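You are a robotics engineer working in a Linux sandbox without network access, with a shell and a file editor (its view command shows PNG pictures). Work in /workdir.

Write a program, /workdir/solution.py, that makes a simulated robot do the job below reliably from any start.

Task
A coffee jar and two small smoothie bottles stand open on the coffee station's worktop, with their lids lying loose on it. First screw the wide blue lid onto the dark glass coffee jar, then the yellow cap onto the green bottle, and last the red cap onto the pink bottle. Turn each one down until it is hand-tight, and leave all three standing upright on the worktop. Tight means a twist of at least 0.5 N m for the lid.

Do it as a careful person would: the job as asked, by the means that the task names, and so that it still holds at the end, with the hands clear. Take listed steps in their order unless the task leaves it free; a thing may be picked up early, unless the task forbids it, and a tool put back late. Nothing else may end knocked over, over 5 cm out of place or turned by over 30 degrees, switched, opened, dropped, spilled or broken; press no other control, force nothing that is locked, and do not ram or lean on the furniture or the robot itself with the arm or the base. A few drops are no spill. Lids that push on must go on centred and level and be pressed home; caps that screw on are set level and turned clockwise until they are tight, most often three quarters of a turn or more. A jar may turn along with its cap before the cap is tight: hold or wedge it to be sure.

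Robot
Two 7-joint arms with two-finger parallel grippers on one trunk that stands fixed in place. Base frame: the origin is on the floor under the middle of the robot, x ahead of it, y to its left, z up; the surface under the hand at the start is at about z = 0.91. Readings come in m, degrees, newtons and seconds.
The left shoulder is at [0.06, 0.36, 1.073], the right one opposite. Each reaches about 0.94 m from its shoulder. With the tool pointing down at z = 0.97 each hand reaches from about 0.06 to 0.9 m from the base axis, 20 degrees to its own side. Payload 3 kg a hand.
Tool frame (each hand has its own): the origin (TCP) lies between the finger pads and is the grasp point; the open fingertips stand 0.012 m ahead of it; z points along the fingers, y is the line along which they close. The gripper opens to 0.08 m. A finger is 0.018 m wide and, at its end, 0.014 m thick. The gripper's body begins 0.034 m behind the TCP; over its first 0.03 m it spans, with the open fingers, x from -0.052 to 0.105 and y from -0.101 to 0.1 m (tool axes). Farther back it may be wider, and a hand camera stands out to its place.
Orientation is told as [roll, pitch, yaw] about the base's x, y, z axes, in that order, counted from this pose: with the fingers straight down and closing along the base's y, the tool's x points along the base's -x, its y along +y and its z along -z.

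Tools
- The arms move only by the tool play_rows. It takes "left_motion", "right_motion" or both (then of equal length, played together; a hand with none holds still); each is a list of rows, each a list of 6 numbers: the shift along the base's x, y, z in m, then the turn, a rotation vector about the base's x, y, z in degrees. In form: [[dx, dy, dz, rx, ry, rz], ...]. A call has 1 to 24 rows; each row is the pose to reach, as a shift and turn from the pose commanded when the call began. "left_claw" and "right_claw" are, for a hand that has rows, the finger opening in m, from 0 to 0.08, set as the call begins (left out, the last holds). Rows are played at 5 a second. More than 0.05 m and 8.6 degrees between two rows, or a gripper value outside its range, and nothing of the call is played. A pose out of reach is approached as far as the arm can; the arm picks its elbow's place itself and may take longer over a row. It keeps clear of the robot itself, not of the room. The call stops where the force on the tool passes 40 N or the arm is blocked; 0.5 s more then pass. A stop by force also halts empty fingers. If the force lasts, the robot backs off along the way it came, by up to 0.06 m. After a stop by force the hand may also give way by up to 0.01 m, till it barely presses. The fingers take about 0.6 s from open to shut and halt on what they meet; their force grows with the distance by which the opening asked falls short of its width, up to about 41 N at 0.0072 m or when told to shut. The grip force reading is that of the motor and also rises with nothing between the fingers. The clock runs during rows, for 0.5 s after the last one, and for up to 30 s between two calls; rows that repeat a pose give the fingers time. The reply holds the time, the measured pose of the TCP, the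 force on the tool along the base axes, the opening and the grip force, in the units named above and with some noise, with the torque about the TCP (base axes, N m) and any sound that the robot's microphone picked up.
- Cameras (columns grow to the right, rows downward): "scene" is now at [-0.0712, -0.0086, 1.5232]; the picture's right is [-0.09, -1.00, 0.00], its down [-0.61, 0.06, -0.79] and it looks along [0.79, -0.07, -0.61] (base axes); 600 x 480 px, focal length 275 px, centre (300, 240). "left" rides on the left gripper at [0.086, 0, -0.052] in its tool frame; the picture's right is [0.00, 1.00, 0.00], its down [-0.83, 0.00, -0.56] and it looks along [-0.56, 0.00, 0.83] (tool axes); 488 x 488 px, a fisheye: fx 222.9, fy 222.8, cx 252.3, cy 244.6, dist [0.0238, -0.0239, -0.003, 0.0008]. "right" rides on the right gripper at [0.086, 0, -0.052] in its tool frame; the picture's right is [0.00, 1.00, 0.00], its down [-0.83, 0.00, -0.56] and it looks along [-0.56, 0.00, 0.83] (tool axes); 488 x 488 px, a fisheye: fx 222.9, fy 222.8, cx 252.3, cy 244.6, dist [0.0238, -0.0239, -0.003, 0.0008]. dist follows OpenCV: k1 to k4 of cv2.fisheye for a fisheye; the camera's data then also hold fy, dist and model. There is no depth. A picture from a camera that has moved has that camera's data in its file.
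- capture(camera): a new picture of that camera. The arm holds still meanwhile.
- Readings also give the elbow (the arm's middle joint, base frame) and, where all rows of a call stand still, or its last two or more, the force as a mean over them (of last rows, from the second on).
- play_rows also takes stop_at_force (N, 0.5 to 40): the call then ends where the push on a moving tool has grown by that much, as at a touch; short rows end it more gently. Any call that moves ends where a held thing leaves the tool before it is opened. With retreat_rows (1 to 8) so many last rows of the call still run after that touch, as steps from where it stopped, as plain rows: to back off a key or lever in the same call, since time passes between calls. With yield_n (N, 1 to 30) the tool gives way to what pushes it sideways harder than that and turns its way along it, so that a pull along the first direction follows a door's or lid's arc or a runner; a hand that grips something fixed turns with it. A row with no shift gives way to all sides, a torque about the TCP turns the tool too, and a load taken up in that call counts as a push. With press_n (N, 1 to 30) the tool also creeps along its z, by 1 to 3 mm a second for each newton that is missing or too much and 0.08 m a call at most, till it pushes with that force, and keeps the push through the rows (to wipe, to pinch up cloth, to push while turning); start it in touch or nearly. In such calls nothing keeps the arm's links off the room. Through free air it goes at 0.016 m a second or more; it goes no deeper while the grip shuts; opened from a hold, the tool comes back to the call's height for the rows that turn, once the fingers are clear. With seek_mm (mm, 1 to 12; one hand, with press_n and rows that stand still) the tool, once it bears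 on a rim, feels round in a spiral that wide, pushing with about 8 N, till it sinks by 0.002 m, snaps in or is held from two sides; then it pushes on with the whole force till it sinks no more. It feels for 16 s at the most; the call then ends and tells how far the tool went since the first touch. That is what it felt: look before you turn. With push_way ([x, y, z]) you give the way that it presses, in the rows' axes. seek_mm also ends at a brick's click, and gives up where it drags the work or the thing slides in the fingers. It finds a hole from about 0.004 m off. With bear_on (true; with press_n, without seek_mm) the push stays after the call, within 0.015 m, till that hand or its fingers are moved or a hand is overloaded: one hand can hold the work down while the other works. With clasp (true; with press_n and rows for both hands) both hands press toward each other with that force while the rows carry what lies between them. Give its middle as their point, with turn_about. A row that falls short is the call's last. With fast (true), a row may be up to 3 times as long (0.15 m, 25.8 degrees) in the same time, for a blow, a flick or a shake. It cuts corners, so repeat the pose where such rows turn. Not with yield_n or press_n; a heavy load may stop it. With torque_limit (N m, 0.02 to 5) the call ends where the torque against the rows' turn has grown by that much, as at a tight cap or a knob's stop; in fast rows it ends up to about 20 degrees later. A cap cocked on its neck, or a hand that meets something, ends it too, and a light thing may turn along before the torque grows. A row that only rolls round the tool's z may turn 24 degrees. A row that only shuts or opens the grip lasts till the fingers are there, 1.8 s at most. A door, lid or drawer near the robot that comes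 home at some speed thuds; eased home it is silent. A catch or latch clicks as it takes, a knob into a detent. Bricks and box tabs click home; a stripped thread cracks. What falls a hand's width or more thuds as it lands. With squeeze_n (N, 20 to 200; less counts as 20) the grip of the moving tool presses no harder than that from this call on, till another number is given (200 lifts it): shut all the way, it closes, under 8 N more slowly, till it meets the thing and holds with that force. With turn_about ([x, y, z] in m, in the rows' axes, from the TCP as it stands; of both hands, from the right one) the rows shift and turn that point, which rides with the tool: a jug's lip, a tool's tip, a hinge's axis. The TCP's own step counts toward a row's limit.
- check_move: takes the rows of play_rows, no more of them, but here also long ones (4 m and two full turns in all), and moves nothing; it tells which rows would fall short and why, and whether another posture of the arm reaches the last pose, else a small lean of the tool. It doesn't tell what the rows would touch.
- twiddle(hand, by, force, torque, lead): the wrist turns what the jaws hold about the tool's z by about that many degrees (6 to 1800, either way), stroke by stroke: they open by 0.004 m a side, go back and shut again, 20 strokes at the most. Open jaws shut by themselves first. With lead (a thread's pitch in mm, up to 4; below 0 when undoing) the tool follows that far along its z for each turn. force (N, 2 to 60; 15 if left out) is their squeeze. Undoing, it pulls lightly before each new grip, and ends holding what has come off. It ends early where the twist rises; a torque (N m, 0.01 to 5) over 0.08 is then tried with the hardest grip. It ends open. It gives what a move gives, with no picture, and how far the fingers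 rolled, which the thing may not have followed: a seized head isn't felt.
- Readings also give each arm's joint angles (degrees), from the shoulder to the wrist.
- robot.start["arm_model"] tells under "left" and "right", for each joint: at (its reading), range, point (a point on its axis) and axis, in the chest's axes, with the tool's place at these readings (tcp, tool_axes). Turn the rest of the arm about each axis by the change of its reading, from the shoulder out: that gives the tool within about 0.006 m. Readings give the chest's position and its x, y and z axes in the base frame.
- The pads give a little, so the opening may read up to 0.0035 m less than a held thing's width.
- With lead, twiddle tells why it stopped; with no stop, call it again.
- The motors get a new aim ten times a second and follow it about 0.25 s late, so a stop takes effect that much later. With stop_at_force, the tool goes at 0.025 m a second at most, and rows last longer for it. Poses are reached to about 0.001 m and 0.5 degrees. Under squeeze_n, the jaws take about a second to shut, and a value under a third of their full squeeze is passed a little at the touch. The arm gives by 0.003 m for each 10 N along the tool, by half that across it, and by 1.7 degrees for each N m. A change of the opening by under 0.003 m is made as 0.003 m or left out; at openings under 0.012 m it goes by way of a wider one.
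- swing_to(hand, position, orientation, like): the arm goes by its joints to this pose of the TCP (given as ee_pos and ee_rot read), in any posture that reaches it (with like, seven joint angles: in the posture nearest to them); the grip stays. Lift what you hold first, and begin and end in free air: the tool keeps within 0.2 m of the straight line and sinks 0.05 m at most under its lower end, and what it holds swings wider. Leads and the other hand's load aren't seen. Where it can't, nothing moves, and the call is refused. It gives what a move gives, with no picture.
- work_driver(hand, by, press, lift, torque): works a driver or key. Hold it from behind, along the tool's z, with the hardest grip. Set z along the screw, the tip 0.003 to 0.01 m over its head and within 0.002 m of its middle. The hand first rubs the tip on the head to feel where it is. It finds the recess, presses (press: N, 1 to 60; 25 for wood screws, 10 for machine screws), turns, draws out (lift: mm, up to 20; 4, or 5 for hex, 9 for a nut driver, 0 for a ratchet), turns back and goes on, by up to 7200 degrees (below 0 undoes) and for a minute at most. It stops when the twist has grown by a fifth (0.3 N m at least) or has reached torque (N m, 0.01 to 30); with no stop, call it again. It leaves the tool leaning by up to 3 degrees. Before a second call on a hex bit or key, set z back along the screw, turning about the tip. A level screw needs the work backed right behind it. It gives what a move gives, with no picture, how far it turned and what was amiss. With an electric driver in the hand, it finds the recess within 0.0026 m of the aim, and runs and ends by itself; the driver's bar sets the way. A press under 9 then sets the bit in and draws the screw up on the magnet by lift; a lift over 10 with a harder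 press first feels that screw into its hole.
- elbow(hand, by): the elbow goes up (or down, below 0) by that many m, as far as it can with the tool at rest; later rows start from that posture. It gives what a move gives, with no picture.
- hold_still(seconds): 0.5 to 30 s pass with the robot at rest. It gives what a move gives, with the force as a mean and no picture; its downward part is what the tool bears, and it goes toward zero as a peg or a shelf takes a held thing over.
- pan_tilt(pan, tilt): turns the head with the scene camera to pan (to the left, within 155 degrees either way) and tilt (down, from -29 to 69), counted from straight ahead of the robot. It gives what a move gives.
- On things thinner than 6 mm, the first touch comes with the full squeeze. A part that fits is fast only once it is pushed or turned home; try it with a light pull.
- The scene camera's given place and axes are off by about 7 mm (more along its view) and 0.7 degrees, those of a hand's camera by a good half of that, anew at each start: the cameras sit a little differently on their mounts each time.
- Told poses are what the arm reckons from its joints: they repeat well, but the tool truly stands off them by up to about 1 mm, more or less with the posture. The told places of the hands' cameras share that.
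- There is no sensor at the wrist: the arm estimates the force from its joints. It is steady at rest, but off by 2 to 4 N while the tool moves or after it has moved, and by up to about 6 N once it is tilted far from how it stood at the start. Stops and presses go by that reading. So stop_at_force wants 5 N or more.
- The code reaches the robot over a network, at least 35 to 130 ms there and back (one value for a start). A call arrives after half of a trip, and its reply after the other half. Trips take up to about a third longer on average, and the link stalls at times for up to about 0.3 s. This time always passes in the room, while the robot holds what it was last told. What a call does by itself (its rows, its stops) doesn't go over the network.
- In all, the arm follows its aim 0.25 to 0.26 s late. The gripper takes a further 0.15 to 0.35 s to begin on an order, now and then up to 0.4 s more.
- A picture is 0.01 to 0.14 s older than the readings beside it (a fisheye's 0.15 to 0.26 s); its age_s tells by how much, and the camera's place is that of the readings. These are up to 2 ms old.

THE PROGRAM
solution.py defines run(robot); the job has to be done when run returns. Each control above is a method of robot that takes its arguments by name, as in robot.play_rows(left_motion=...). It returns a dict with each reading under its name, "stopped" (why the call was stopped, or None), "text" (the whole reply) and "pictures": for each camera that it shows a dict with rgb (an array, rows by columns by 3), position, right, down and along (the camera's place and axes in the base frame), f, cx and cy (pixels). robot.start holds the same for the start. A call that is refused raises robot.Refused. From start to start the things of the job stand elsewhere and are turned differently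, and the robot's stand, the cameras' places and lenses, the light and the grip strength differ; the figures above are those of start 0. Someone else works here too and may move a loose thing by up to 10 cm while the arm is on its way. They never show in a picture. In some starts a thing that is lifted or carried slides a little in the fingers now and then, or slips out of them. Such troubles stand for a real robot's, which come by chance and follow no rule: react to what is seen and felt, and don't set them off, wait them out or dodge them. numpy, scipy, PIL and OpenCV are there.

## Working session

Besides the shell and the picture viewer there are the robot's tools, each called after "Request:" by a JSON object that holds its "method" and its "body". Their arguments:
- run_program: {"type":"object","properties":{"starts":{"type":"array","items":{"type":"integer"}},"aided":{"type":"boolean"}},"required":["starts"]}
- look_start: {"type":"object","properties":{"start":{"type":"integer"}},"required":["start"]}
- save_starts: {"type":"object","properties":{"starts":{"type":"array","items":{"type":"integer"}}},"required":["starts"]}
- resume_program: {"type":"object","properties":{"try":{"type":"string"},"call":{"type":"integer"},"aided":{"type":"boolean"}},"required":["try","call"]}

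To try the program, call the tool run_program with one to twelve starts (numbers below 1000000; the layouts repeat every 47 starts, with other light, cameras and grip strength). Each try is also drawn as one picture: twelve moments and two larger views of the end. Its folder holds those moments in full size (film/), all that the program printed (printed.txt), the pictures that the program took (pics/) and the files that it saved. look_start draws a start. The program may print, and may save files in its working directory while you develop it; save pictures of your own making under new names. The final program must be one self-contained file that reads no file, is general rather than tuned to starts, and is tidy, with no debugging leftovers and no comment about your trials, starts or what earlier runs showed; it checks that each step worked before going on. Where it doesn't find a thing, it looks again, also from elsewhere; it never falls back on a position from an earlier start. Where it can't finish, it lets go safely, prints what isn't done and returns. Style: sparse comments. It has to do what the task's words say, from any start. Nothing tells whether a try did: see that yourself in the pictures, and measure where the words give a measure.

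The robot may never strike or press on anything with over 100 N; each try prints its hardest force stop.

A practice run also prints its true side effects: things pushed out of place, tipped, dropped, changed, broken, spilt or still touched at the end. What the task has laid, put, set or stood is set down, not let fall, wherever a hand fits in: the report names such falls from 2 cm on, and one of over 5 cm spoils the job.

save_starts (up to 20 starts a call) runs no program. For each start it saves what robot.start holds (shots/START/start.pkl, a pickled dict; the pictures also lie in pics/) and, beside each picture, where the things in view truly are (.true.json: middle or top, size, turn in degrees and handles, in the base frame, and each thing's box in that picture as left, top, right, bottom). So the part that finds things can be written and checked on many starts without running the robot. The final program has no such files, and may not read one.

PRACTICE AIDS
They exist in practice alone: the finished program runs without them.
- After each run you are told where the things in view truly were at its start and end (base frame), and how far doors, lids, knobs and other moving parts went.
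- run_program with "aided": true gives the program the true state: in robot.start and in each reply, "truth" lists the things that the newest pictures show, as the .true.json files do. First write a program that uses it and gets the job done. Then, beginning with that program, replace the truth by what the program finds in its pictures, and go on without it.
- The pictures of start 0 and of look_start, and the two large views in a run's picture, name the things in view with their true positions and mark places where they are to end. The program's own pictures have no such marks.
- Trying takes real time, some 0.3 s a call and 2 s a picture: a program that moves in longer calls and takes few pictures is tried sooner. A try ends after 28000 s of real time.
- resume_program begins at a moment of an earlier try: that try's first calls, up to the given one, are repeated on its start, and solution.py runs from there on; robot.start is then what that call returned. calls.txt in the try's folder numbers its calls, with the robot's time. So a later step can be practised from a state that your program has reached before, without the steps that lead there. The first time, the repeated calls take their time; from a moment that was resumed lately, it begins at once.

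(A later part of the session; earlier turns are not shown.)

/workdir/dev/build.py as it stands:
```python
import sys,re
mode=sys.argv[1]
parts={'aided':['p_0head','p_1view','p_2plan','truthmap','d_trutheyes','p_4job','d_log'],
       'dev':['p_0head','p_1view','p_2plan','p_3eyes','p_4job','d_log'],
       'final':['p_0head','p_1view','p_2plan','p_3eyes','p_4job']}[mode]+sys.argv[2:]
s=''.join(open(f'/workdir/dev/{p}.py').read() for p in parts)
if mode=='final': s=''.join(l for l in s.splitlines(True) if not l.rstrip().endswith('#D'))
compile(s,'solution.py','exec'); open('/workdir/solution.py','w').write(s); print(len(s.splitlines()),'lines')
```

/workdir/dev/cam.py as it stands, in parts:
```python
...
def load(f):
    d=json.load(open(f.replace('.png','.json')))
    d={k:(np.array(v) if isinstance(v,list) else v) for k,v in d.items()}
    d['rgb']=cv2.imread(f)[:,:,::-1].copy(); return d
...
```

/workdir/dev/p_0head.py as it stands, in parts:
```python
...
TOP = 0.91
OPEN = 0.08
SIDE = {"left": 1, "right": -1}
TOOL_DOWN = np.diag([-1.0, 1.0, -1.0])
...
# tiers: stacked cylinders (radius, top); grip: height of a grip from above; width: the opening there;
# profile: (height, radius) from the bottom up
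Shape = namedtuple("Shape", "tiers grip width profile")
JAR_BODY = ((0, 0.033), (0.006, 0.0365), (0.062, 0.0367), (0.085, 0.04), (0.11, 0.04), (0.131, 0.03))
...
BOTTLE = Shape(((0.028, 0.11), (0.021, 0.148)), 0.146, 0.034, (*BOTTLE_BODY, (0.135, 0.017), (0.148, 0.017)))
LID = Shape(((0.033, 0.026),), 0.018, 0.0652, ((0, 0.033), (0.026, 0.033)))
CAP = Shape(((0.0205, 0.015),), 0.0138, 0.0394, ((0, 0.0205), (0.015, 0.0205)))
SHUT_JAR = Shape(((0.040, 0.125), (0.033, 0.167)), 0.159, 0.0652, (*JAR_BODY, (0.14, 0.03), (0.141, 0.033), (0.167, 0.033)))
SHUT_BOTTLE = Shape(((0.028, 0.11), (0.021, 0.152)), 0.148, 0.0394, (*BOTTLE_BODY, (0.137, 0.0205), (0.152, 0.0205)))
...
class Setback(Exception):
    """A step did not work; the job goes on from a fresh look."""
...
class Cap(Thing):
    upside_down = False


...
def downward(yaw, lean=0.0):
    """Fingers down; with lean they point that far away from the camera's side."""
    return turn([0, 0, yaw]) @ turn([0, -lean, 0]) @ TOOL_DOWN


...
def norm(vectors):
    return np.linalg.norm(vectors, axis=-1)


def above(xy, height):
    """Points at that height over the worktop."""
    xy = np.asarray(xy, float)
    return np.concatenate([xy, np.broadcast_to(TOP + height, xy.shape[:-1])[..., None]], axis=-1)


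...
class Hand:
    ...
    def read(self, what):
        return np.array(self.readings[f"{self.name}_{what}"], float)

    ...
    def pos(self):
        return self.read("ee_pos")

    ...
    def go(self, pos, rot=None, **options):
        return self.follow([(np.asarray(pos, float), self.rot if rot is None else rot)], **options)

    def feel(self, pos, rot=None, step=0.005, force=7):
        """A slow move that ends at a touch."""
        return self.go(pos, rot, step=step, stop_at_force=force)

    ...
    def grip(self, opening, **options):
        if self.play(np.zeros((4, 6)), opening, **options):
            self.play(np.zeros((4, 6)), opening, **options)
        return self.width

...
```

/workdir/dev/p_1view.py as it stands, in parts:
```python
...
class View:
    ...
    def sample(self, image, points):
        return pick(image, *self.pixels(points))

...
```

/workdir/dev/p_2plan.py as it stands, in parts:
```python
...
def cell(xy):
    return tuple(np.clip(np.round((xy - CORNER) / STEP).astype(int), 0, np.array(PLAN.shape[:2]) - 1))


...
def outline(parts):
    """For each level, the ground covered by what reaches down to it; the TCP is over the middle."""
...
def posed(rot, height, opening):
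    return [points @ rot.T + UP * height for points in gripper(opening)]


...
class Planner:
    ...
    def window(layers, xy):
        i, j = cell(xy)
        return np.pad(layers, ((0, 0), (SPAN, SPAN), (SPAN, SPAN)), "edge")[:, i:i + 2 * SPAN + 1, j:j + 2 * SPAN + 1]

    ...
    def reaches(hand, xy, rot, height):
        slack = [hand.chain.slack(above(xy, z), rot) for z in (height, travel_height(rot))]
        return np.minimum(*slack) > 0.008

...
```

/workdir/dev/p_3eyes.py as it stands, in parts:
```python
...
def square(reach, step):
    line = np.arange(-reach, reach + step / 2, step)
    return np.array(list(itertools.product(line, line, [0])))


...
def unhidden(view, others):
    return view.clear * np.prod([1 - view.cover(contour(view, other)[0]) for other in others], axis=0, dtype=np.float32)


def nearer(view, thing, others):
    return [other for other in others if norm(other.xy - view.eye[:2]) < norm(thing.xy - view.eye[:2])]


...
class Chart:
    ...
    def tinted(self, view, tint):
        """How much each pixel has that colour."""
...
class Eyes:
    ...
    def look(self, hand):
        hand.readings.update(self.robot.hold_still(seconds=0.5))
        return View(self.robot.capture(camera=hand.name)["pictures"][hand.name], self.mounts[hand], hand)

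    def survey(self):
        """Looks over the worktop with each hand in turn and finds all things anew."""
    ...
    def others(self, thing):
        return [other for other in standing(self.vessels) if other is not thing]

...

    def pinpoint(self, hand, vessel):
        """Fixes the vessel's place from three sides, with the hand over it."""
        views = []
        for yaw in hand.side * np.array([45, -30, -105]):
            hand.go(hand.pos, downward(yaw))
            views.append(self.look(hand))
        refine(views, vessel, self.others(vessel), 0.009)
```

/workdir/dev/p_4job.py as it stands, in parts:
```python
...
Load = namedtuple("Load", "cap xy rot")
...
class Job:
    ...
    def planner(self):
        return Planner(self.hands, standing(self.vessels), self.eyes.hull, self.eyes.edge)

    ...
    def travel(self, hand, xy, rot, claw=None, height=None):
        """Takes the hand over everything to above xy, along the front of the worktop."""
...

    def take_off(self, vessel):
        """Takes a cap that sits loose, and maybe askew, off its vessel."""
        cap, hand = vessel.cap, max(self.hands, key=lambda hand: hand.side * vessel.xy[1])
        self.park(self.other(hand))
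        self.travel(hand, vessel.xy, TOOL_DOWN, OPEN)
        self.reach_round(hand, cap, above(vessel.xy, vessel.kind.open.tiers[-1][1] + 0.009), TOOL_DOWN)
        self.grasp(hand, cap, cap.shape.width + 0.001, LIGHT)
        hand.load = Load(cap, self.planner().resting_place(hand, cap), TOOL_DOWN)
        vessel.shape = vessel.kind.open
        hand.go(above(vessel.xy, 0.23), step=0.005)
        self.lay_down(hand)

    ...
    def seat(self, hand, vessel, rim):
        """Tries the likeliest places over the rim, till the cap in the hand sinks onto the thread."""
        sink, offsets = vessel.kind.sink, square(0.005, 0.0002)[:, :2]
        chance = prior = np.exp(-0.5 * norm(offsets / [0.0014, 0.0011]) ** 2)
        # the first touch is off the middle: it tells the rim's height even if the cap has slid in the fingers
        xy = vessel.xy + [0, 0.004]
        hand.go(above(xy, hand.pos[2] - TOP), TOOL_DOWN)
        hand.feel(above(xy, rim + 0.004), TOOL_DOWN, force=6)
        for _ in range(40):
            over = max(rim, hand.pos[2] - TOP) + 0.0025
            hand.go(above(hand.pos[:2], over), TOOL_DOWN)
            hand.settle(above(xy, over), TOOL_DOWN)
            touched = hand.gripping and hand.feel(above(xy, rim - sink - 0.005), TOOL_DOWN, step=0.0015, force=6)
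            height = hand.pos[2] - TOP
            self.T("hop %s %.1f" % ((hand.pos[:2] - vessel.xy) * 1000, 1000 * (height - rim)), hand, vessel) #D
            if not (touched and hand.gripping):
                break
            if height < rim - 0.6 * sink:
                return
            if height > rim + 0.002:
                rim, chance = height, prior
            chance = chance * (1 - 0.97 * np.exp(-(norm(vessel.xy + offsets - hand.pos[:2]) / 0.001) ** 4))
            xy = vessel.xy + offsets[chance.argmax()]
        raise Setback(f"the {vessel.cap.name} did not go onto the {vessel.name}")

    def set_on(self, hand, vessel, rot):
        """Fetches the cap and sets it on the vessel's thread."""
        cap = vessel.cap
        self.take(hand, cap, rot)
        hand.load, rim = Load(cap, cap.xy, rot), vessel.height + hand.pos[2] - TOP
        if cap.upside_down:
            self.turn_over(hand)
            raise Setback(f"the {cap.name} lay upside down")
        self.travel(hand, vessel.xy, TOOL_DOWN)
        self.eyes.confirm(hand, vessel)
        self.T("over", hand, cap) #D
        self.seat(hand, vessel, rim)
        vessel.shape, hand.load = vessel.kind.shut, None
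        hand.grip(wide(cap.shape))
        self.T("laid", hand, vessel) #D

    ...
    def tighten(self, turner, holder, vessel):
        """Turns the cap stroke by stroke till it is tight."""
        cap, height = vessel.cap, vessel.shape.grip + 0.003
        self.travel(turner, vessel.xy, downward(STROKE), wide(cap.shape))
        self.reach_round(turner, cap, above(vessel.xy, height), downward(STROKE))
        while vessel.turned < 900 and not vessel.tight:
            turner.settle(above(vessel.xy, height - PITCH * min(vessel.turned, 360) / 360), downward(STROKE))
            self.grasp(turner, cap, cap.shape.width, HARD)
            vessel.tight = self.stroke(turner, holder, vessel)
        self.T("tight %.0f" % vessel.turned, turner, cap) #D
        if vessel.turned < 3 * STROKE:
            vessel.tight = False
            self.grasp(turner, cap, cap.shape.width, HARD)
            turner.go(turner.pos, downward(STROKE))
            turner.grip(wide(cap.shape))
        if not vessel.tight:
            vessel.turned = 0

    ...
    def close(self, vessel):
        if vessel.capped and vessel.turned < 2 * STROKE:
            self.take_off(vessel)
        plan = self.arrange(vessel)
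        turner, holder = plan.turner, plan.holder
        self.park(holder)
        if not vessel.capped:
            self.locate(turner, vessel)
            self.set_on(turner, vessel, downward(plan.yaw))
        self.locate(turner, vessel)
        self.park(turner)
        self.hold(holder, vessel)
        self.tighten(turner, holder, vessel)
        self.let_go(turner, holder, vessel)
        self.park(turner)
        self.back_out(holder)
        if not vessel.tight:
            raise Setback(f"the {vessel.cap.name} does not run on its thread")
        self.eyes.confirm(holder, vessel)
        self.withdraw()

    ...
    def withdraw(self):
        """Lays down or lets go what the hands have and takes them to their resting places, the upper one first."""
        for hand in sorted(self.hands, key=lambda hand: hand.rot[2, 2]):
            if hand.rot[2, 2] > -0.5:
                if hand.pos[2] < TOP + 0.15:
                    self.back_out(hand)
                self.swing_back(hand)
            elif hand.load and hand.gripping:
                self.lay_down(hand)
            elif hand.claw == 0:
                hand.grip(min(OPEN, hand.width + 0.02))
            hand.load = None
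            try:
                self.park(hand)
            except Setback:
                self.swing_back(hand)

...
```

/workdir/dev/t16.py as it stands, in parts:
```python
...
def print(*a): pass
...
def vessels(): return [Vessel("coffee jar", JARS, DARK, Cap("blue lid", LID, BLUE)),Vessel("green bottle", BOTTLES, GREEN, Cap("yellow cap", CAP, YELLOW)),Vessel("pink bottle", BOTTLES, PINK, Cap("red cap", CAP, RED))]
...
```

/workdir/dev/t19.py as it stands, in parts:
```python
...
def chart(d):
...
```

```bash
cd /workdir; cat dev/p_2plan.py
```

```text
STEP = 2 * CELL
PLAN = GRID[::2, ::2]
LEVELS = np.array([0.002, 0.015, 0.026, 0.07, 0.11, 0.125, 0.152, 0.167, 0.2, 0.24])
SPAN = 52
LIFT = 0.006
Route = namedtuple("Route", "hand rot outline costs before")
Carry = namedtuple("Carry", "thing hand rot path")
Plan = namedtuple("Plan", "cost carry turner holder yaw sweeps")


def cell(xy):
    return tuple(np.clip(np.round((xy - CORNER) / STEP).astype(int), 0, np.array(PLAN.shape[:2]) - 1))


def halo(gap):
    """The price of coming that near to a thing."""
    return np.where(gap < 0.002, 30, 3 * np.clip(1 - (gap - 0.002) / 0.018, 0, 1) ** 2).astype(np.float32)


def astray(thing, xy):
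    """The price of leaving the thing there, and not where it stood."""
    return 4000 * np.clip(norm(xy - thing.home) - 0.015, 0, None)


def spread(layer, kernel):
    return np.maximum(cv2.filter2D(layer, -1, kernel, borderType=cv2.BORDER_REPLICATE), 0)


def outline(parts):
    """For each level, the ground covered by what reaches down to it; the TCP is over the middle."""
    kernels = np.zeros((len(LEVELS), 2 * SPAN + 1, 2 * SPAN + 1), np.float32)
    for kernel, height in zip(kernels, LEVELS):
        for points in parts:
            low = points[points[:, 2] < height + 0.005]
            if len(low):
                cv2.fillConvexPoly(kernel, cv2.convexHull(np.round(low[:, 1::-1] / STEP).astype(np.int32) + SPAN), 1.0)
    return kernels


def posed(rot, height, opening):
    return [points @ rot.T + UP * height for points in gripper(opening)]


def wide(shape):
    """The opening with which the fingers come down round a thing."""
    return min(OPEN, shape.width + 0.028)


def grip_height(shape, rot):
    return max(shape.grip, 0.0138 + 0.009 * norm(rot[:2, 2]))


def travel_height(rot):
    return 0.197 - min(points[:, 2].min() for points in posed(rot, 0, OPEN))


class Planner:
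    """Chooses grips, places and paths from the things' places and a map of how high the rest may be."""

    def __init__(self, hands, things, hull, edge):
        self.hands, self.things, self.edge = hands, things, edge
        self.rest = np.array([blur(hull[::2, ::2] > below, 1.0) for below in np.r_[0, LEVELS[:-1]]])
        self.near = {thing: self.around(thing) for thing in things}
        self.holding = outline([points - [back, 0, 0] for points in posed(level(0), HOLD_HEIGHT, OPEN)
                                for back in (0.006, 0.06, 0.12)])
        self.turning = outline([points for yaw in range(-90, 91, 15) for points in posed(downward(yaw), 0.146, OPEN)])

    @staticmethod
    def around(thing):
        distance = norm(PLAN - thing.xy)
        radii = [next((radius for radius, top in thing.shape.tiers if top > below), -1) for below in np.r_[0, LEVELS[:-1]]]
        return np.array([halo(distance - radius) for radius in radii])

    def layers(self, absent):
        return self.rest + sum(self.near[thing] for thing in self.things if thing not in absent)

    @staticmethod
    def risk(layers, kernels):
        return np.max([spread(layer, kernel) for layer, kernel in zip(layers, kernels) if kernel.any()], axis=0)

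    @staticmethod
    def window(layers, xy):
        i, j = cell(xy)
        return np.pad(layers, ((0, 0), (SPAN, SPAN), (SPAN, SPAN)), "edge")[:, i:i + 2 * SPAN + 1, j:j + 2 * SPAN + 1]

    @staticmethod
    def in_way(thing, kernels, path):
        """For each place of the thing, its risk to an outline that moves along the path."""
        marks = np.zeros(PLAN.shape[:2], np.float32)
        marks[tuple(np.transpose([cell(xy) for xy in path]))] = 1
        distance = STEP * np.hypot(*np.indices((33, 33)) - 16)
        swept = [spread(marks, kernels[np.searchsorted(LEVELS, top)][::-1, ::-1].copy()) > 0.5 for _, top in thing.shape.tiers]
        return np.max([spread(np.float32(ground), halo(distance - radius))
                       for ground, (radius, _) in zip(swept, thing.shape.tiers)], axis=0)

    @staticmethod
    def reaches(hand, xy, rot, height):
        slack = [hand.chain.slack(above(xy, z), rot) for z in (height, travel_height(rot))]
        return np.minimum(*slack) > 0.008

    def grips(self, hand, thing, layers, leans):
        """Grips from above, as (cost, yaw, lean, outline), best first."""
        window, found = self.window(layers, thing.xy), []
        for yaw, lean in itertools.product(-hand.side * np.arange(-60, 121, 15), leans):
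            rot = downward(yaw, lean)
            height = grip_height(thing.shape, rot)
            if self.reaches(hand, thing.xy, rot, height):
                kernels = outline(posed(rot, height, wide(thing.shape)))
                cost = 3 * (window * kernels).sum(axis=(1, 2)).max() + 0.2 * lean + 0.03 * abs(yaw)
                found.append((cost, yaw, lean, kernels))
        return sorted(found, key=lambda grip: grip[0])

    def routes(self, thing, absent):
        """The cost of carrying the thing to each place, for the best grips of both hands."""
        layers, found = self.layers([thing, *absent]), []
        disc = np.c_[thing.radius * unit(np.arange(0, 360, 10)), np.zeros(36)]
        for hand in self.hands:
            grips = self.grips(hand, thing, layers, (0, 10, 20, 30, 40) if thing.height > 0.1 else (0, 10, 20))
            upright = [grip for grip in grips if grip[2] < grips[0][2] or abs(grip[1] - grips[0][1]) > 40]
            for cost, yaw, lean, _ in grips[:1] + upright[:1]:
                rot = downward(yaw, lean)
                height = grip_height(thing.shape, rot)
                kernels = outline(posed(rot, height, wide(thing.shape)) + [disc])
                risk = self.risk(layers, kernels) + 1e4 * ~self.reaches(hand, PLAN, rot, height)
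                costs, before = cheapest(risk, cell(thing.xy))
                found.append(Route(hand, rot, kernels, cost + costs + 3 * risk, before))
        return found

    @staticmethod
    def carry(thing, route, goal):
        path = [np.ravel_multi_index(goal, PLAN.shape[:2])]
        while route.before[path[-1]] >= 0:
            path.append(route.before[path[-1]])
        return Carry(thing, route.hand, route.rot, PLAN.reshape(-1, 2)[path[::-1]])

    def work(self, vessel, cap, absent):
        """The best way to close the vessel if the absent things were not there."""
        layers, routes = self.layers([vessel, *absent]), self.routes(vessel, absent)
        if not routes:
            return Plan(np.inf, *[None] * 5)
        depth = PLAN[..., 0] - self.edge
        room = (3 * self.risk(layers[1:], self.holding[1:]) + 3 * self.risk(layers, self.turning)
                + 2e3 * np.clip(0.062 - depth, 0, None) + 1e4 * ((depth < 0.05) | (depth > 0.115)))
        fetch = np.min([route.costs for route in routes], axis=0)
        fetch[cell(vessel.xy)] = -20
        best = Plan(np.inf, *[None] * 5)
        for turner, holder in itertools.permutations(self.hands):
            able = (self.reaches(turner, PLAN, TOOL_DOWN, 0.15) & (holder.side * PLAN[..., 1] < 0.12)
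                    & (holder.chain.slack(above(PLAN, HOLD_HEIGHT), level(0)) > 0.04))
            picks = self.grips(turner, cap, self.layers([vessel, cap, *absent]), [0])
            for cost, yaw, _, kernels in picks if cap in self.things and cap not in absent else [(0, 0, 0, 0 * self.turning)]:
                total = fetch + room + 1e4 * ~able + cost + 3 * self.in_way(vessel, kernels, [cap.xy])
                spot = np.unravel_index(np.argmin(total), total.shape)
                if total[spot] < best.cost:
                    route = min(routes, key=lambda route: route.costs[spot])
                    carry = self.carry(vessel, route, spot)
                    sweeps = [(route.outline, carry.path), (self.holding, carry.path[-1:]),
                              (self.turning, carry.path[-1:]), (kernels, [cap.xy])]
                    best = Plan(total[spot], carry, turner, holder, yaw, sweeps)
        return best

    def clear_away(self, thing, plan, cap):
        """The cost and the carry that take the thing out of the plan's way."""
        depth = PLAN[..., 0] - self.edge
        price = 3 * sum(self.in_way(thing, kernels, path) for kernels, path in plan.sweeps) + 1e4 * (depth < 0.055)
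        price += 400 * np.clip(0.16 - depth if thing.height > 0.1 else depth - 0.08, 0, None)
        for other in self.things:
            if other is not thing:
                price += 600 * np.clip(0.12 - norm(PLAN - other.xy), 0, None)
        if thing is cap:
            vessel, layers, picks = plan.carry.thing, self.layers([plan.carry.thing, cap]), []
            layers = layers + self.around(vessel.at(plan.carry.path[-1]))
            for yaw in -plan.turner.side * np.arange(-45, 121, 45):
                picks.append(self.risk(layers, outline(posed(downward(yaw), cap.shape.grip, wide(cap.shape)))))
            price += 3 * np.min(picks, axis=0) + 1e4 * ~self.reaches(plan.turner, PLAN, TOOL_DOWN, cap.shape.grip)
        if isinstance(thing, Vessel) and thing.tight and thing.home is not None:
            price += np.minimum(astray(thing, PLAN), 150)
        return self.best_carry(thing, price)

    def best_carry(self, thing, price):
        """The cost and the carry to the best place, each place having its price."""
        options = [(np.inf, None)]
        for route in self.routes(thing, []):
            total = route.costs + price
            spot = np.unravel_index(np.argmin(total), total.shape)
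            options.append((total[spot], self.carry(thing, route, spot)))
        return min(options, key=lambda option: option[0])

    def resting_place(self, hand, cap):
        """A free place near the middle where the hand can lay the cap down."""
        depth = PLAN[..., 0] - self.edge
        risk = self.risk(self.layers([cap]), outline(posed(TOOL_DOWN, cap.shape.grip, OPEN)))
        price = 3 * risk + 20 * abs(PLAN[..., 1]) + 100 * abs(depth - 0.09)
        price += 1e4 * ((depth < 0.055) | ~self.reaches(hand, PLAN, TOOL_DOWN, cap.shape.grip))
        return PLAN.reshape(-1, 2)[price.argmin()]

    def put(self, thing, xy):
        thing.xy = xy
        self.near[thing] = self.around(thing)

    def make_room(self, plan, absent):
        """The cost of the work once the absent things are cleared away, and the first of these carries."""
        vessel, places, total, carries = plan.carry.thing, [thing.xy for thing in absent], 0, []
        for _ in absent:
            left = [thing for thing in absent if thing not in [carry.thing for carry in carries]]
            cost, carry = min((self.clear_away(thing, plan, vessel.cap) for thing in left), key=lambda option: option[0])
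            total += 150 + cost
            if carry:
                carries.append(carry)
                self.put(carry.thing, carry.path[-1])
        total += self.work(vessel, vessel.cap, []).cost
        for thing, xy in zip(absent, places):
            self.put(thing, xy)
        return total, carries[0] if carries else None

    def next_step(self, vessel):
        """A plan for closing the vessel, and the carry that must first make room for it, if any."""
        plan = self.work(vessel, vessel.cap, [])
        best = (plan.cost, plan, None)
        others = [thing for thing in self.things if thing is not vessel]
        for count in (1, 2):
            for absent in itertools.combinations(others, count):
                if best[0] < 200 * count:
                    break
                plan = self.work(vessel, vessel.cap, absent)
                if plan.cost + 180 * count < best[0]:
                    cost, carry = self.make_room(plan, absent)
                    best = min(best, (cost, plan, carry), key=lambda option: option[0])
        print("   plan", vessel.name, round(best[0]), best[2] and (best[2].thing.name, best[2].path[-1].round(3))) #D
        if best[0] > 5000:
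            raise Setback(f"no safe way to close the {vessel.name} was found")
        return best[1:]

    def homeward(self, vessels):
        """The least cost of putting the vessels back, and the carry with which that begins, if any."""
        best = (sum(astray(vessel, vessel.xy) for vessel in vessels), None)
        for vessel in vessels:
            xy = vessel.xy
            if norm(xy - vessel.home) < 0.035:
                continue
            cost, carry = self.best_carry(vessel, astray(vessel, PLAN) + 1e4 * (PLAN[..., 0] < self.edge + 0.045))
            if carry and norm(carry.path[-1] - xy) > 0.02:
                self.put(vessel, carry.path[-1])
                cost += self.homeward([other for other in vessels if other is not vessel])[0]
                self.put(vessel, xy)
                best = min(best, (cost, carry), key=lambda option: option[0])
        return best


def cheapest(risk, start):
    """Path costs from the start to every cell, and each cell's forerunner."""
    index = np.arange(risk.size).reshape(risk.shape)
    links = [(index[:-1], index[1:], 1), (index[:, :-1], index[:, 1:], 1),
             (index[:-1, :-1], index[1:, 1:], 1.414), (index[:-1, 1:], index[1:, :-1], 1.414)]
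    a, b, length = (np.concatenate([np.broadcast_to(link[k], link[0].shape).ravel() for link in links]) for k in range(3))
    weights = length * (0.3 + 0.25 * (risk.ravel()[a] + risk.ravel()[b]))
    costs, before = dijkstra(sparse.csr_matrix((weights, (a, b)), (risk.size,) * 2), directed=False,
                             indices=index[start], return_predecessors=True)
    return costs.reshape(risk.shape), before
```

```bash
cd /workdir; sed -n 1,75p dev/p_1view.py; awk '$2>=170 && $2<=262' runs/049_start2/calls.txt | tr '\n' ';' | sed 's/ s play_rows//g'
```

```text
CELL = 0.002
GRID_X, GRID_Y = np.meshgrid(np.arange(0.36, 1.1, CELL), np.arange(-0.6, 0.6, CELL), indexing="ij")
GRID = np.dstack([GRID_X, GRID_Y])
CORNER = GRID[0, 0]


def blur(image, sigma):
    return cv2.GaussianBlur(np.asarray(image, np.float32), (0, 0), sigma)


def pick(image, column, row, outside=0.0):
    """Samples an image at fractional pixels, given in arrays of any shape."""
    flat = [np.asarray(a, np.float32).reshape(-1, a.shape[-1]) for a in (column, row)]
    values = cv2.remap(image, *flat, cv2.INTER_LINEAR, borderMode=cv2.BORDER_CONSTANT, borderValue=outside)
    return values.reshape(column.shape + image.shape[2:])


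def on_map(layer, xy, outside=0.0):
    cells = (np.atleast_2d(xy) - CORNER) / CELL
    return pick(np.asarray(layer, np.float32), cells[..., 1], cells[..., 0], outside)


def likeness(a, b, sigma=3.0):
    """Local correlation of two grain images."""
    return blur(a * b, sigma) / np.sqrt((blur(a * a, sigma) + 4e-4) * (blur(b * b, sigma) + 4e-4))


class View:
    """A picture of a hand camera. The mount holds that camera's six corrections."""

    def __init__(self, picture, mount, hand):
        self.data, self.mount = picture, mount
        self.rgb = np.asarray(picture["rgb"], np.float32)
        self.told = np.array([picture["right"], picture["down"], picture["along"]], float)
        self.lens = np.array([picture["f"], picture["fy"]], float)
        self.centre = np.array([picture["cx"], picture["cy"]], float)
        rows, columns = np.indices(self.rgb.shape[:2])
        self.clear = (np.hypot(columns - self.centre[0], rows - self.centre[1]) < 0.485 * len(rows)).astype(np.float32)
        palm = np.column_stack(self.pixels(hand.pos + [[0.036, y, -0.034] for y in np.linspace(-0.3, 0.3, 99)] @ hand.rot.T))
        self.clear[rows > np.interp(columns, *palm.T)] = 0
        inner = hand.width / 2 - 0.003
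        for side in (1, -1):
            finger = spanned((-0.013, 0.013, inner, inner + 0.022, 0.015), (-0.016, 0.02, inner, inner + 0.05, -0.034))
            self.clear *= 1 - self.cover(hand.pos + finger * [1, side, 1] @ hand.rot.T)
        if hand.gripping:
            ring = (hand.width / 2 + 0.004) * unit(np.arange(0, 360, 20))
            self.clear *= 1 - self.cover(hand.pos + np.array([np.c_[ring, np.full(18, z)] for z in (-0.012, 0.022)]) @ hand.rot.T)

    def pose(self, mount=None):
        mount = self.mount if mount is None else mount
        return self.data["position"] + mount[3:] @ self.told, turn(mount[:3]) @ self.told

    @property
    def eye(self):
        return self.pose()[0]

    def bend(self, angle):
        return angle * np.polyval([*self.data["dist"][::-1], 1], angle * angle)

    def pixels(self, points):
        eye, axes = self.pose()
        local = (points - eye) @ axes.T
        radius = np.hypot(local[..., 0], local[..., 1]) + 1e-9
        angle = np.arctan2(radius, local[..., 2])
        scale = np.where(angle < 1.4, self.bend(angle), angle) / radius
        return (self.centre[0] + self.lens[0] * scale * local[..., 0],
                self.centre[1] + self.lens[1] * scale * local[..., 1])

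    def sample(self, image, points):
        return pick(image, *self.pixels(points))

    def cover(self, points):
        """The pixels of the convex body spanned by the points."""
119 171.5;120 173.5;121 177.5;122 181.3;123 183.6;124 185.8;125 190.4;126 193.0;127 194.1 s hold_still;128 194.2 s capture;129 195.8;130 196.9 s hold_still;131 197.0 s capture;132 201.0;133 202.1 s hold_still;134 202.2 s capture;135 204.4;136 205.5 s hold_still;137 205.6 s capture;138 207.3;139 208.4 s hold_still;140 208.5 s capture;141 209.9;142 213.1 s swing_to;143 216.5;144 217.6 s hold_still;145 217.7 s capture;146 219.4;147 220.6 s hold_still;148 220.7 s capture;149 224.7;150 225.8 s hold_still;151 225.9 s capture;152 228.0;153 229.2 s hold_still;154 229.2 s capture;155 230.8;156 231.9 s hold_still;157 232.1 s capture;158 233.5;159 251.5;160 252.6 s hold_still;161 252.7 s capture;162 254.3;163 255.4 s hold_still;164 255.4 s capture;165 258.3;166 259.4 s hold_still;167 259.5 s capture;
```

```bash
cd /workdir; python - <<'E'
def sub(p,a,b):
    s=open(p).read(); assert s.count(a)==1,(p,a,s.count(a)); open(p,'w').write(s.replace(a,b))
H,P,E,J=['dev/p_%s.py'%n for n in('0head','2plan','3eyes','4job')]
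sub(H,"LID = Shape(((0.033, 0.026),), 0.018,","LID = Shape(((0.033, 0.026),), 0.0138,")
sub(H,"(0.033, 0.167)), 0.159,","(0.033, 0.167)), 0.162,")
sub(H,"    upside_down = False\n","    upside_down = fallen = False\n")
sub(H,"# profile: (height, radius) from the bottom up\n","# profile: (height, radius) from the bottom up. No grip puts a cap's top in the slot behind the pads, where it would wedge.\n")
sub(P,'''    def put(self, thing, xy):''','''    def nudge(self, hand, cap, axis):
        """The safest push that tips a cap off its edge: the tool's attitude, and from where to where it goes."""
        layers, height, options = self.layers([cap]), 1.6 * cap.radius + 0.012, []
        for way, yaw in itertools.product((axis, -axis), -hand.side * np.arange(-60, 121, 15)):
            *ends, landing = cap.xy + np.outer([-0.05, 0.01, 0.075], way)
            kernels = outline(posed(downward(yaw), height, 0.0))
            cost = sum((self.window(layers, xy) * kernels).sum(axis=(1, 2)).max() for xy in ends)
            cost += 50 * layers[0][cell(landing)] + 0.03 * abs(yaw) + 1e4 * ~self.reaches(hand, ends[0], downward(yaw), height)
            options.append((cost, downward(yaw), *above(ends, height)))
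        return min(options, key=lambda option: option[0])[1:]

    def put(self, thing, xy):''')
sub(E,'''    def pinpoint(self''','''    def axis_of(self, hand, cap):
        """With the camera straight over the cap: the way its axis points if it stands on its edge, else None."""
        view, points = self.look(hand), square(0.06, 0.001) + above(cap.xy, cap.radius)
        coloured = self.chart.tinted(view, cap.tint) * unhidden(view, nearer(view, cap, self.others(cap)))
        points = points[view.sample(coloured, points[None])[0] > 0.5, :2]
        if len(points) < 200:
            return None
        spreads, ways = np.linalg.eigh(np.cov(points.T))
        self.L(cap, 'axis', len(points), 1000 * (points.mean(axis=0) - cap.xy), spreads[0] / spreads[1], ways[:, 0]) #D
        if spreads[0] > 0.55 * spreads[1]:
            return None
        cap.xy = points.mean(axis=0)
        return ways[:, 0]

    def pinpoint(self''')
sub(J,'''    def take_off(self''','''    def tip_over(self, cap):
        """If a fall has left the cap standing on its edge, pushes it over and looks around again."""
        hand = max(self.hands, key=lambda hand: hand.side * cap.xy[1])
        for _ in range(2):
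            self.travel(hand, cap.xy - [0, 0.086 * hand.side], downward(-90 * hand.side))
            axis = self.eyes.axis_of(hand, cap)
            if axis is None:
                return
        rot, start, end = self.planner().nudge(hand, cap, axis)
        self.travel(hand, start[:2], rot, 0.004)
        if not hand.feel(start, rot):
            hand.feel(end, rot, step=0.003)
        self.withdraw()
        self.eyes.survey()

    def take_off(self''')
sub(J,'''        hand.load, rim = Load(cap, cap.xy, rot), vessel.height + hand.pos[2] - TOP
''','''        hand.load, cap.fallen, rim = Load(cap, cap.xy, rot), False, vessel.height + hand.pos[2] - TOP
''')
sub(J,'''            elif hand.claw == 0:
                hand.grip(min(OPEN, hand.width + 0.02))
            hand.load = None
''','''            elif hand.claw == 0:
                hand.grip(min(OPEN, hand.width + 0.02))
            if hand.load:
                hand.load.cap.fallen, hand.load = True, None
''')
sub(J,'''            self.take_off(vessel)
        plan =''','''            self.take_off(vessel)
        if vessel.cap.fallen and not vessel.capped:
            self.tip_over(vessel.cap)
        plan =''')
sub(J,'''            touched = hand.gripping and hand.feel(above(xy, rim - sink - 0.005), TOOL_DOWN, step=0.0015, force=6)
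''','''            touched = hand.gripping and hand.feel(above(xy, rim - sink - 0.011), TOOL_DOWN, step=0.0015, force=6)
''')
sub(J,'''            xy = vessel.xy + offsets[chance.argmax()]
''','''            xy = vessel.xy + offsets[chance.argmax()]
        hand.go(above(hand.pos[:2], rim + 0.01), TOOL_DOWN, step=0.002)
''')
sub(J,"hand.go(above(vessel.xy, 0.23), step=0.005)","hand.go(above(vessel.xy, 0.21), step=0.002)")
sub(J,"cap, height = vessel.cap, vessel.shape.grip + 0.003","cap, height = vessel.cap, vessel.shape.grip + 0.0035")
E
cat > dev/x14.py <<'E'

def _run(robot):
    robot.start['pictures'] = {n: robot.capture(camera=n)['pictures'][n] for n in SIDE}
    job = Job(robot); job.eyes.first = []; job.hands[1].claw = 0
    job.withdraw(); job.eyes.survey(); v = job.vessels[0]; v.cap.fallen = True
    for _ in range(3):
        try:
            job.close(v); break
        except Setback as e:
            print('Looking again:', e); job.withdraw(); job.eyes.survey()
E
python dev/build.py dev x14
```

```text
1412 lines
```

Request:
{"method": "resume_program", "body": {"try": "049_start2", "call": 119, "aided": true}}

```text
start 2: the program ran to its end; ended at 717 s after 340 calls; force stops 0; side effects: none; picture: runs/050_start2/film.png
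truly, at the start (base frame, m): coffee jar middle [0.815, -0.285, 0.991], turned 12.0 degrees; smoothie bottle middle [0.718, -0.205, 0.984], turned 11.0 degrees; smoothie bottle middle [0.771, 0.105, 0.984], turned -179.0 degrees; lid middle [0.63, 0.05, 0.917], turned 90.0 degrees; pod coffee brewer lid middle [0.916, 0.195, 1.156], turned to -0.0 degrees (shut 0.0, open 100.0); slice of bread middle [0.676, 0.26, 0.923]; side plate middle [0.675, 0.26, 0.92], turned 90.0 degrees; sugar bowl lid middle [0.835, -0.025, 0.986], turned 90.0 degrees; lid middle [0.64, -0.27, 0.923], turned 90.0 degrees; coffee pod middle [0.69, 0.38, 0.928], turned -90.0 degrees; lid middle [0.63, -0.14, 0.917], turned 90.0 degrees; sugar bowl middle [0.835, -0.025, 0.942], turned 90.0 degrees; pod coffee brewer brew button middle [1.016, 0.155, 1.147], slid to -0.0 (shut 0.0, open 0.003); coffee pod middle [0.67, 0.44, 0.928], turned -90.0 degrees; pod coffee brewer power button middle [1.016, 0.235, 1.147], slid to -0.0 (shut 0.0, open 0.003)
truly, at the end (base frame, m): coffee jar middle [0.628, -0.064, 0.991], turned 14.0 degrees; smoothie bottle middle [0.751, -0.141, 0.984], turned 11.0 degrees; smoothie bottle middle [0.771, 0.105, 0.984], turned -179.0 degrees; coffee pod middle [0.67, 0.44, 0.928], turned -90.0 degrees; coffee pod middle [0.69, 0.38, 0.928], turned -90.0 degrees; slice of bread middle [0.676, 0.26, 0.923]; side plate middle [0.675, 0.26, 0.92], turned 90.0 degrees
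truly, parts that move: pod coffee brewer lid turns from 0 (shut) to 100 (open) degrees: -0 at the start, -0 to -0 on the way, -0 at the end; pod coffee brewer brew button slides from 0 (shut) to 3 (open) mm: -0 at the start, -0 to -0 on the way, -0 at the end; pod coffee brewer power button slides from 0 (shut) to 3 (open) mm: -0 at the start, -0 to -0 on the way, -0 at the end; toaster browning dial turns from 0 (shut) to 250 (open) degrees: 100 at the start, 100 to 100 on the way, 100 at the end; toaster lever slides from 0 (shut) to 76 (open) mm: -0 at the start, -0 to -0 on the way, -0 at the end; kettle lid turns from 0 (shut) to 82 (open) degrees: -0 at the start, -0 to -0 on the way, -0 at the end; kettle switch turns from 0 (shut) to 14 (open) degrees: 0 at the start, 0 to 0 on the way, 0 at the end; tap spout turns from 0 (shut) to 60 (open) degrees: 0 at the start, 0 to 0 on the way, 0 at the end
Looking again: the blue lid lay upside down
```

```bash
cd /workdir; grep -v "second" runs/050_start2/log.txt | cut -c1-210
```

```text
     eyes 10 blu [649.4 -321.4] axis 1569 [0.21 3.04] 0.21 [0.09 -1] 
     eyes 11 blu [649.6 -318.4] axis 1584 [-0.23 -0.36] 0.21 [0.08 -1] 
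   plan coffee jar 183 ('green bottle', array([0.752, -0.14]))
     eyes 22 gre [717.3 -204.6] sight [1.9 0.4] 0.49 0.0 0.0 
 334 r gre took p[719.2 -204 1055.6] F[-0.4 -2.5 1.1] w34.2/38 
-3.7 -2.9 -1.9 -4.2 -4.5 -3.6 -3.0 -2.4 -3.8  348 r gre carried p[752.4 -139.4 1054.7] F[-0.6 -1.2 2.2] w62.1/0 
   plan coffee jar 26 None
     eyes 23 cof [628.5 -64] sight [-1.1 1.1] 0.33 0.02 0.0 
 365 r cof pinpoint [627.8 -63.7] p[629.4 -64.1 1119.3] F[0.3 -2.3 -0.1] w80.0/0 
     eyes 27 blu [643 -293.9] sight [0 0] 0.99 0.16 0.15 
     eyes 28 blu [643 -293.9] sight [0.8 -0.4] 1.0 0.06 0.12 
     eyes 29 blu [643.8 -294.3] sight [0.4 0] 0.71 0.02 0.6 
 396 r blu took p[643.7 -293.2 924.6] F[0.2 -2.4 2.5] w65.2/23 l[-0.7 0.2 -1.6] y-88 t180
Looking again: the blue lid lay upside down
   plan coffee jar 54 None
     eyes 40 cof [627.6 -63.6] sight [0.8 -1.1] 0.29 0.0 0.0 
 526 l cof pinpoint [628.8 -64] p[627.8 -63.6 1119.6] F[0.4 1.1 0.3] w80.0/0 c[0.2 -0.4 -128.6] y15 t0
     eyes 44 blu [669.5 86.9] sight [-0.4 0] 0.99 0.0 0.01 
     eyes 45 blu [669.1 86.9] sight [-0.4 0.7] 0.87 0.05 0.06 
 548 l blu took p[668.8 87.8 924] F[0.9 1.2 1.6] w65.4/23 l[0.2 0.2 -1] y-33 t0
     eyes 46 cof [628.8 -64] sight [-2.5 0.1] 0.28 0.01 0.0 
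 553 l blu over p[628.5 -64.3 1118.6] F[1.2 1 0.6] w65.4/22 c[-0.5 0.3 -127.6] y15 t0 l[-0.5 -0.7 -0.6] y-33 t0
 563 l cof hop [-0.4 3.8] -0.3 p[628.4 -60.2 1086.7] F[-0.1 1.2 0.2] w65.4/22 
 571 l cof hop [-0.4 -0.2] -19.8 p[628.4 -64.2 1067.2] F[1.7 1.7 1.7] w65.4/22 
 573 l cof laid p[628.5 -64.3 1067.2] F[0.1 1.7 0.9] w80.0/0 c[-0.5 0.3 -76.2] y15 t0 l[-0.5 0.3 -1.2] y-33 t0
     eyes 47 cof [628.8 -64] sight [-0.8 -0.8] 0.62 0.01 0.0 
 588 l cof pinpoint [628.8 -64.8] p[629 -63.6 1118.8] F[1.8 1 0.9] w80.0/0 c[-1 -0.4 -127.8] y15 t0 l[-1 -0.4 -52.8] y-33 t0
     eyes 51 cof [628.8 -64.8] sight [-2.6 -0.7] 0.42 0.01 0.0 
 616 r cof holds p[621.5 -64.3 972.9] F[-4 1.2 -0.1] w71.6/38 c[6.5 -0.7 19.1] y15 t0 l[6.5 -0.7 94.1] y-33 t0
10:0.03 20:-0.02 30:0.03 40:-0.05 50:-0.06 60:-0.09 70:0.08 80:0.03 90:0.05 100:0.02 110:0.02  648 l blu stroke drop -0.06 p[628.5 -64.8 1074.1] F[0.7 0.2 1.5] w80.0/0 
120:0.09 130:0.03 140:0.10 150:0.05 160:0.00 170:0.08 180:0.08 190:0.04 200:0.02 210:0.15 220:0.06  669 l blu stroke drop 0.18 p[628.1 -64.7 1073.4] F[0.4 1.6 0] w79.8/0 
230:-0.06 240:-0.06 250:0.07 260:0.29 263:0.38 266:0.29 269:0.34 272:0.36 275:0.87 278:1.40  690 l blu stroke drop 1.68 p[629.1 -64.6 1072.1] F[0.6 1.1 0.5] w80.0/0 
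 690 l blu tight 278 p[629.1 -64.6 1072.1] F[0.6 1.1 0.5] w80.0/0 c[-1.1 0.6 -81.1] y14 t0 l[-1.1 0.6 -9.1] y56 t0
 694 r cof x opened pull -0.1 p[621.3 -64.4 972.5] F[-4.6 1.6 -0.3] w80.0/0 c[6.7 -0.6 19.5] y14 t0 l[6.7 -0.6 91.5] y56 t0
     eyes 52 cof [628.8 -64.8] sight [-6 -1.5] 0.42 0.01 0.0 
```

```bash
cd /workdir; cat > dev/x15.py <<'E'

def _run(robot):
    key = int(robot.start['left_ee_pos'][0] * 1e4)
    job = Job(robot); v = job.vessels[key % 3]; rng = np.random.default_rng(key)
    def seat(hand, vessel, rim):
        T = [t for t in robot.capture(camera=hand.name)['truth'] if t['name'] == 'lid' and norm(t['centre'] - hand.pos) < .04]
        print('SEAT', round(hand.readings['t']), [t['tilt'] for t in T])
        for _ in range(99):
            xy = np.array([job.eyes.edge + rng.uniform(0.08, 0.14), np.clip(hand.side * rng.uniform(-0.12, 0.27), -0.27, 0.17)])
            if min(norm(xy - t.xy) for t in job.vessels) > 0.06: break
        rot = downward(-hand.side * rng.uniform(0, 60), rng.uniform(20, 60))
        job.travel(hand, xy, rot); hand.grip(OPEN); hand.claw = 0; hand.readings.update(robot.hold_still(seconds=2)); hand.claw = OPEN
        T = [t for t in robot.capture(camera=hand.name)['truth'] if t['name'] == 'lid']
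        print('DROP', (xy * 1000).round(), [((np.array(t['centre']) * 1000).round().tolist(), t['tilt']) for t in T])
        raise Setback('test drop')
    job.seat = seat; n = 0
    while job.hands[0].readings['t'] < 1250 and n < 5:
        try:
            job.withdraw(); job.eyes.survey(); job.close(v)
        except Setback as e:
            print('  Again:', e); n = 0 if str(e) == 'test drop' else n + 1
    job.withdraw()
E
python dev/build.py dev x15; python - <<'E'
import pickle
for s in range(0,47):
    st=pickle.load(open(f'/workdir/shots/{s}/start.pkl','rb')); print(s,int(st['left_ee_pos'][0]*1e4)%3,end='; ')
E
```

```text
1424 lines
0 1; 1 2; 2 1; 3 0; 4 0; 5 2; 6 2; 7 0; 8 2; 9 0; 10 2; 11 0; 12 2; 13 0; 14 1; 15 1; 16 1; 17 2; 18 1; 19 0; 20 1; 21 1; 22 1; 23 2; 24 2; 25 1; 26 0; 27 1; 28 1; 29 2; 30 1; 31 0; 32 2; 33 1; 34 2; 35 0; 36 2; 37 1; 38 2; 39 0; 40 1; 41 2; 42 0; 43 0; 44 1; 45 2; 46 0; 
```

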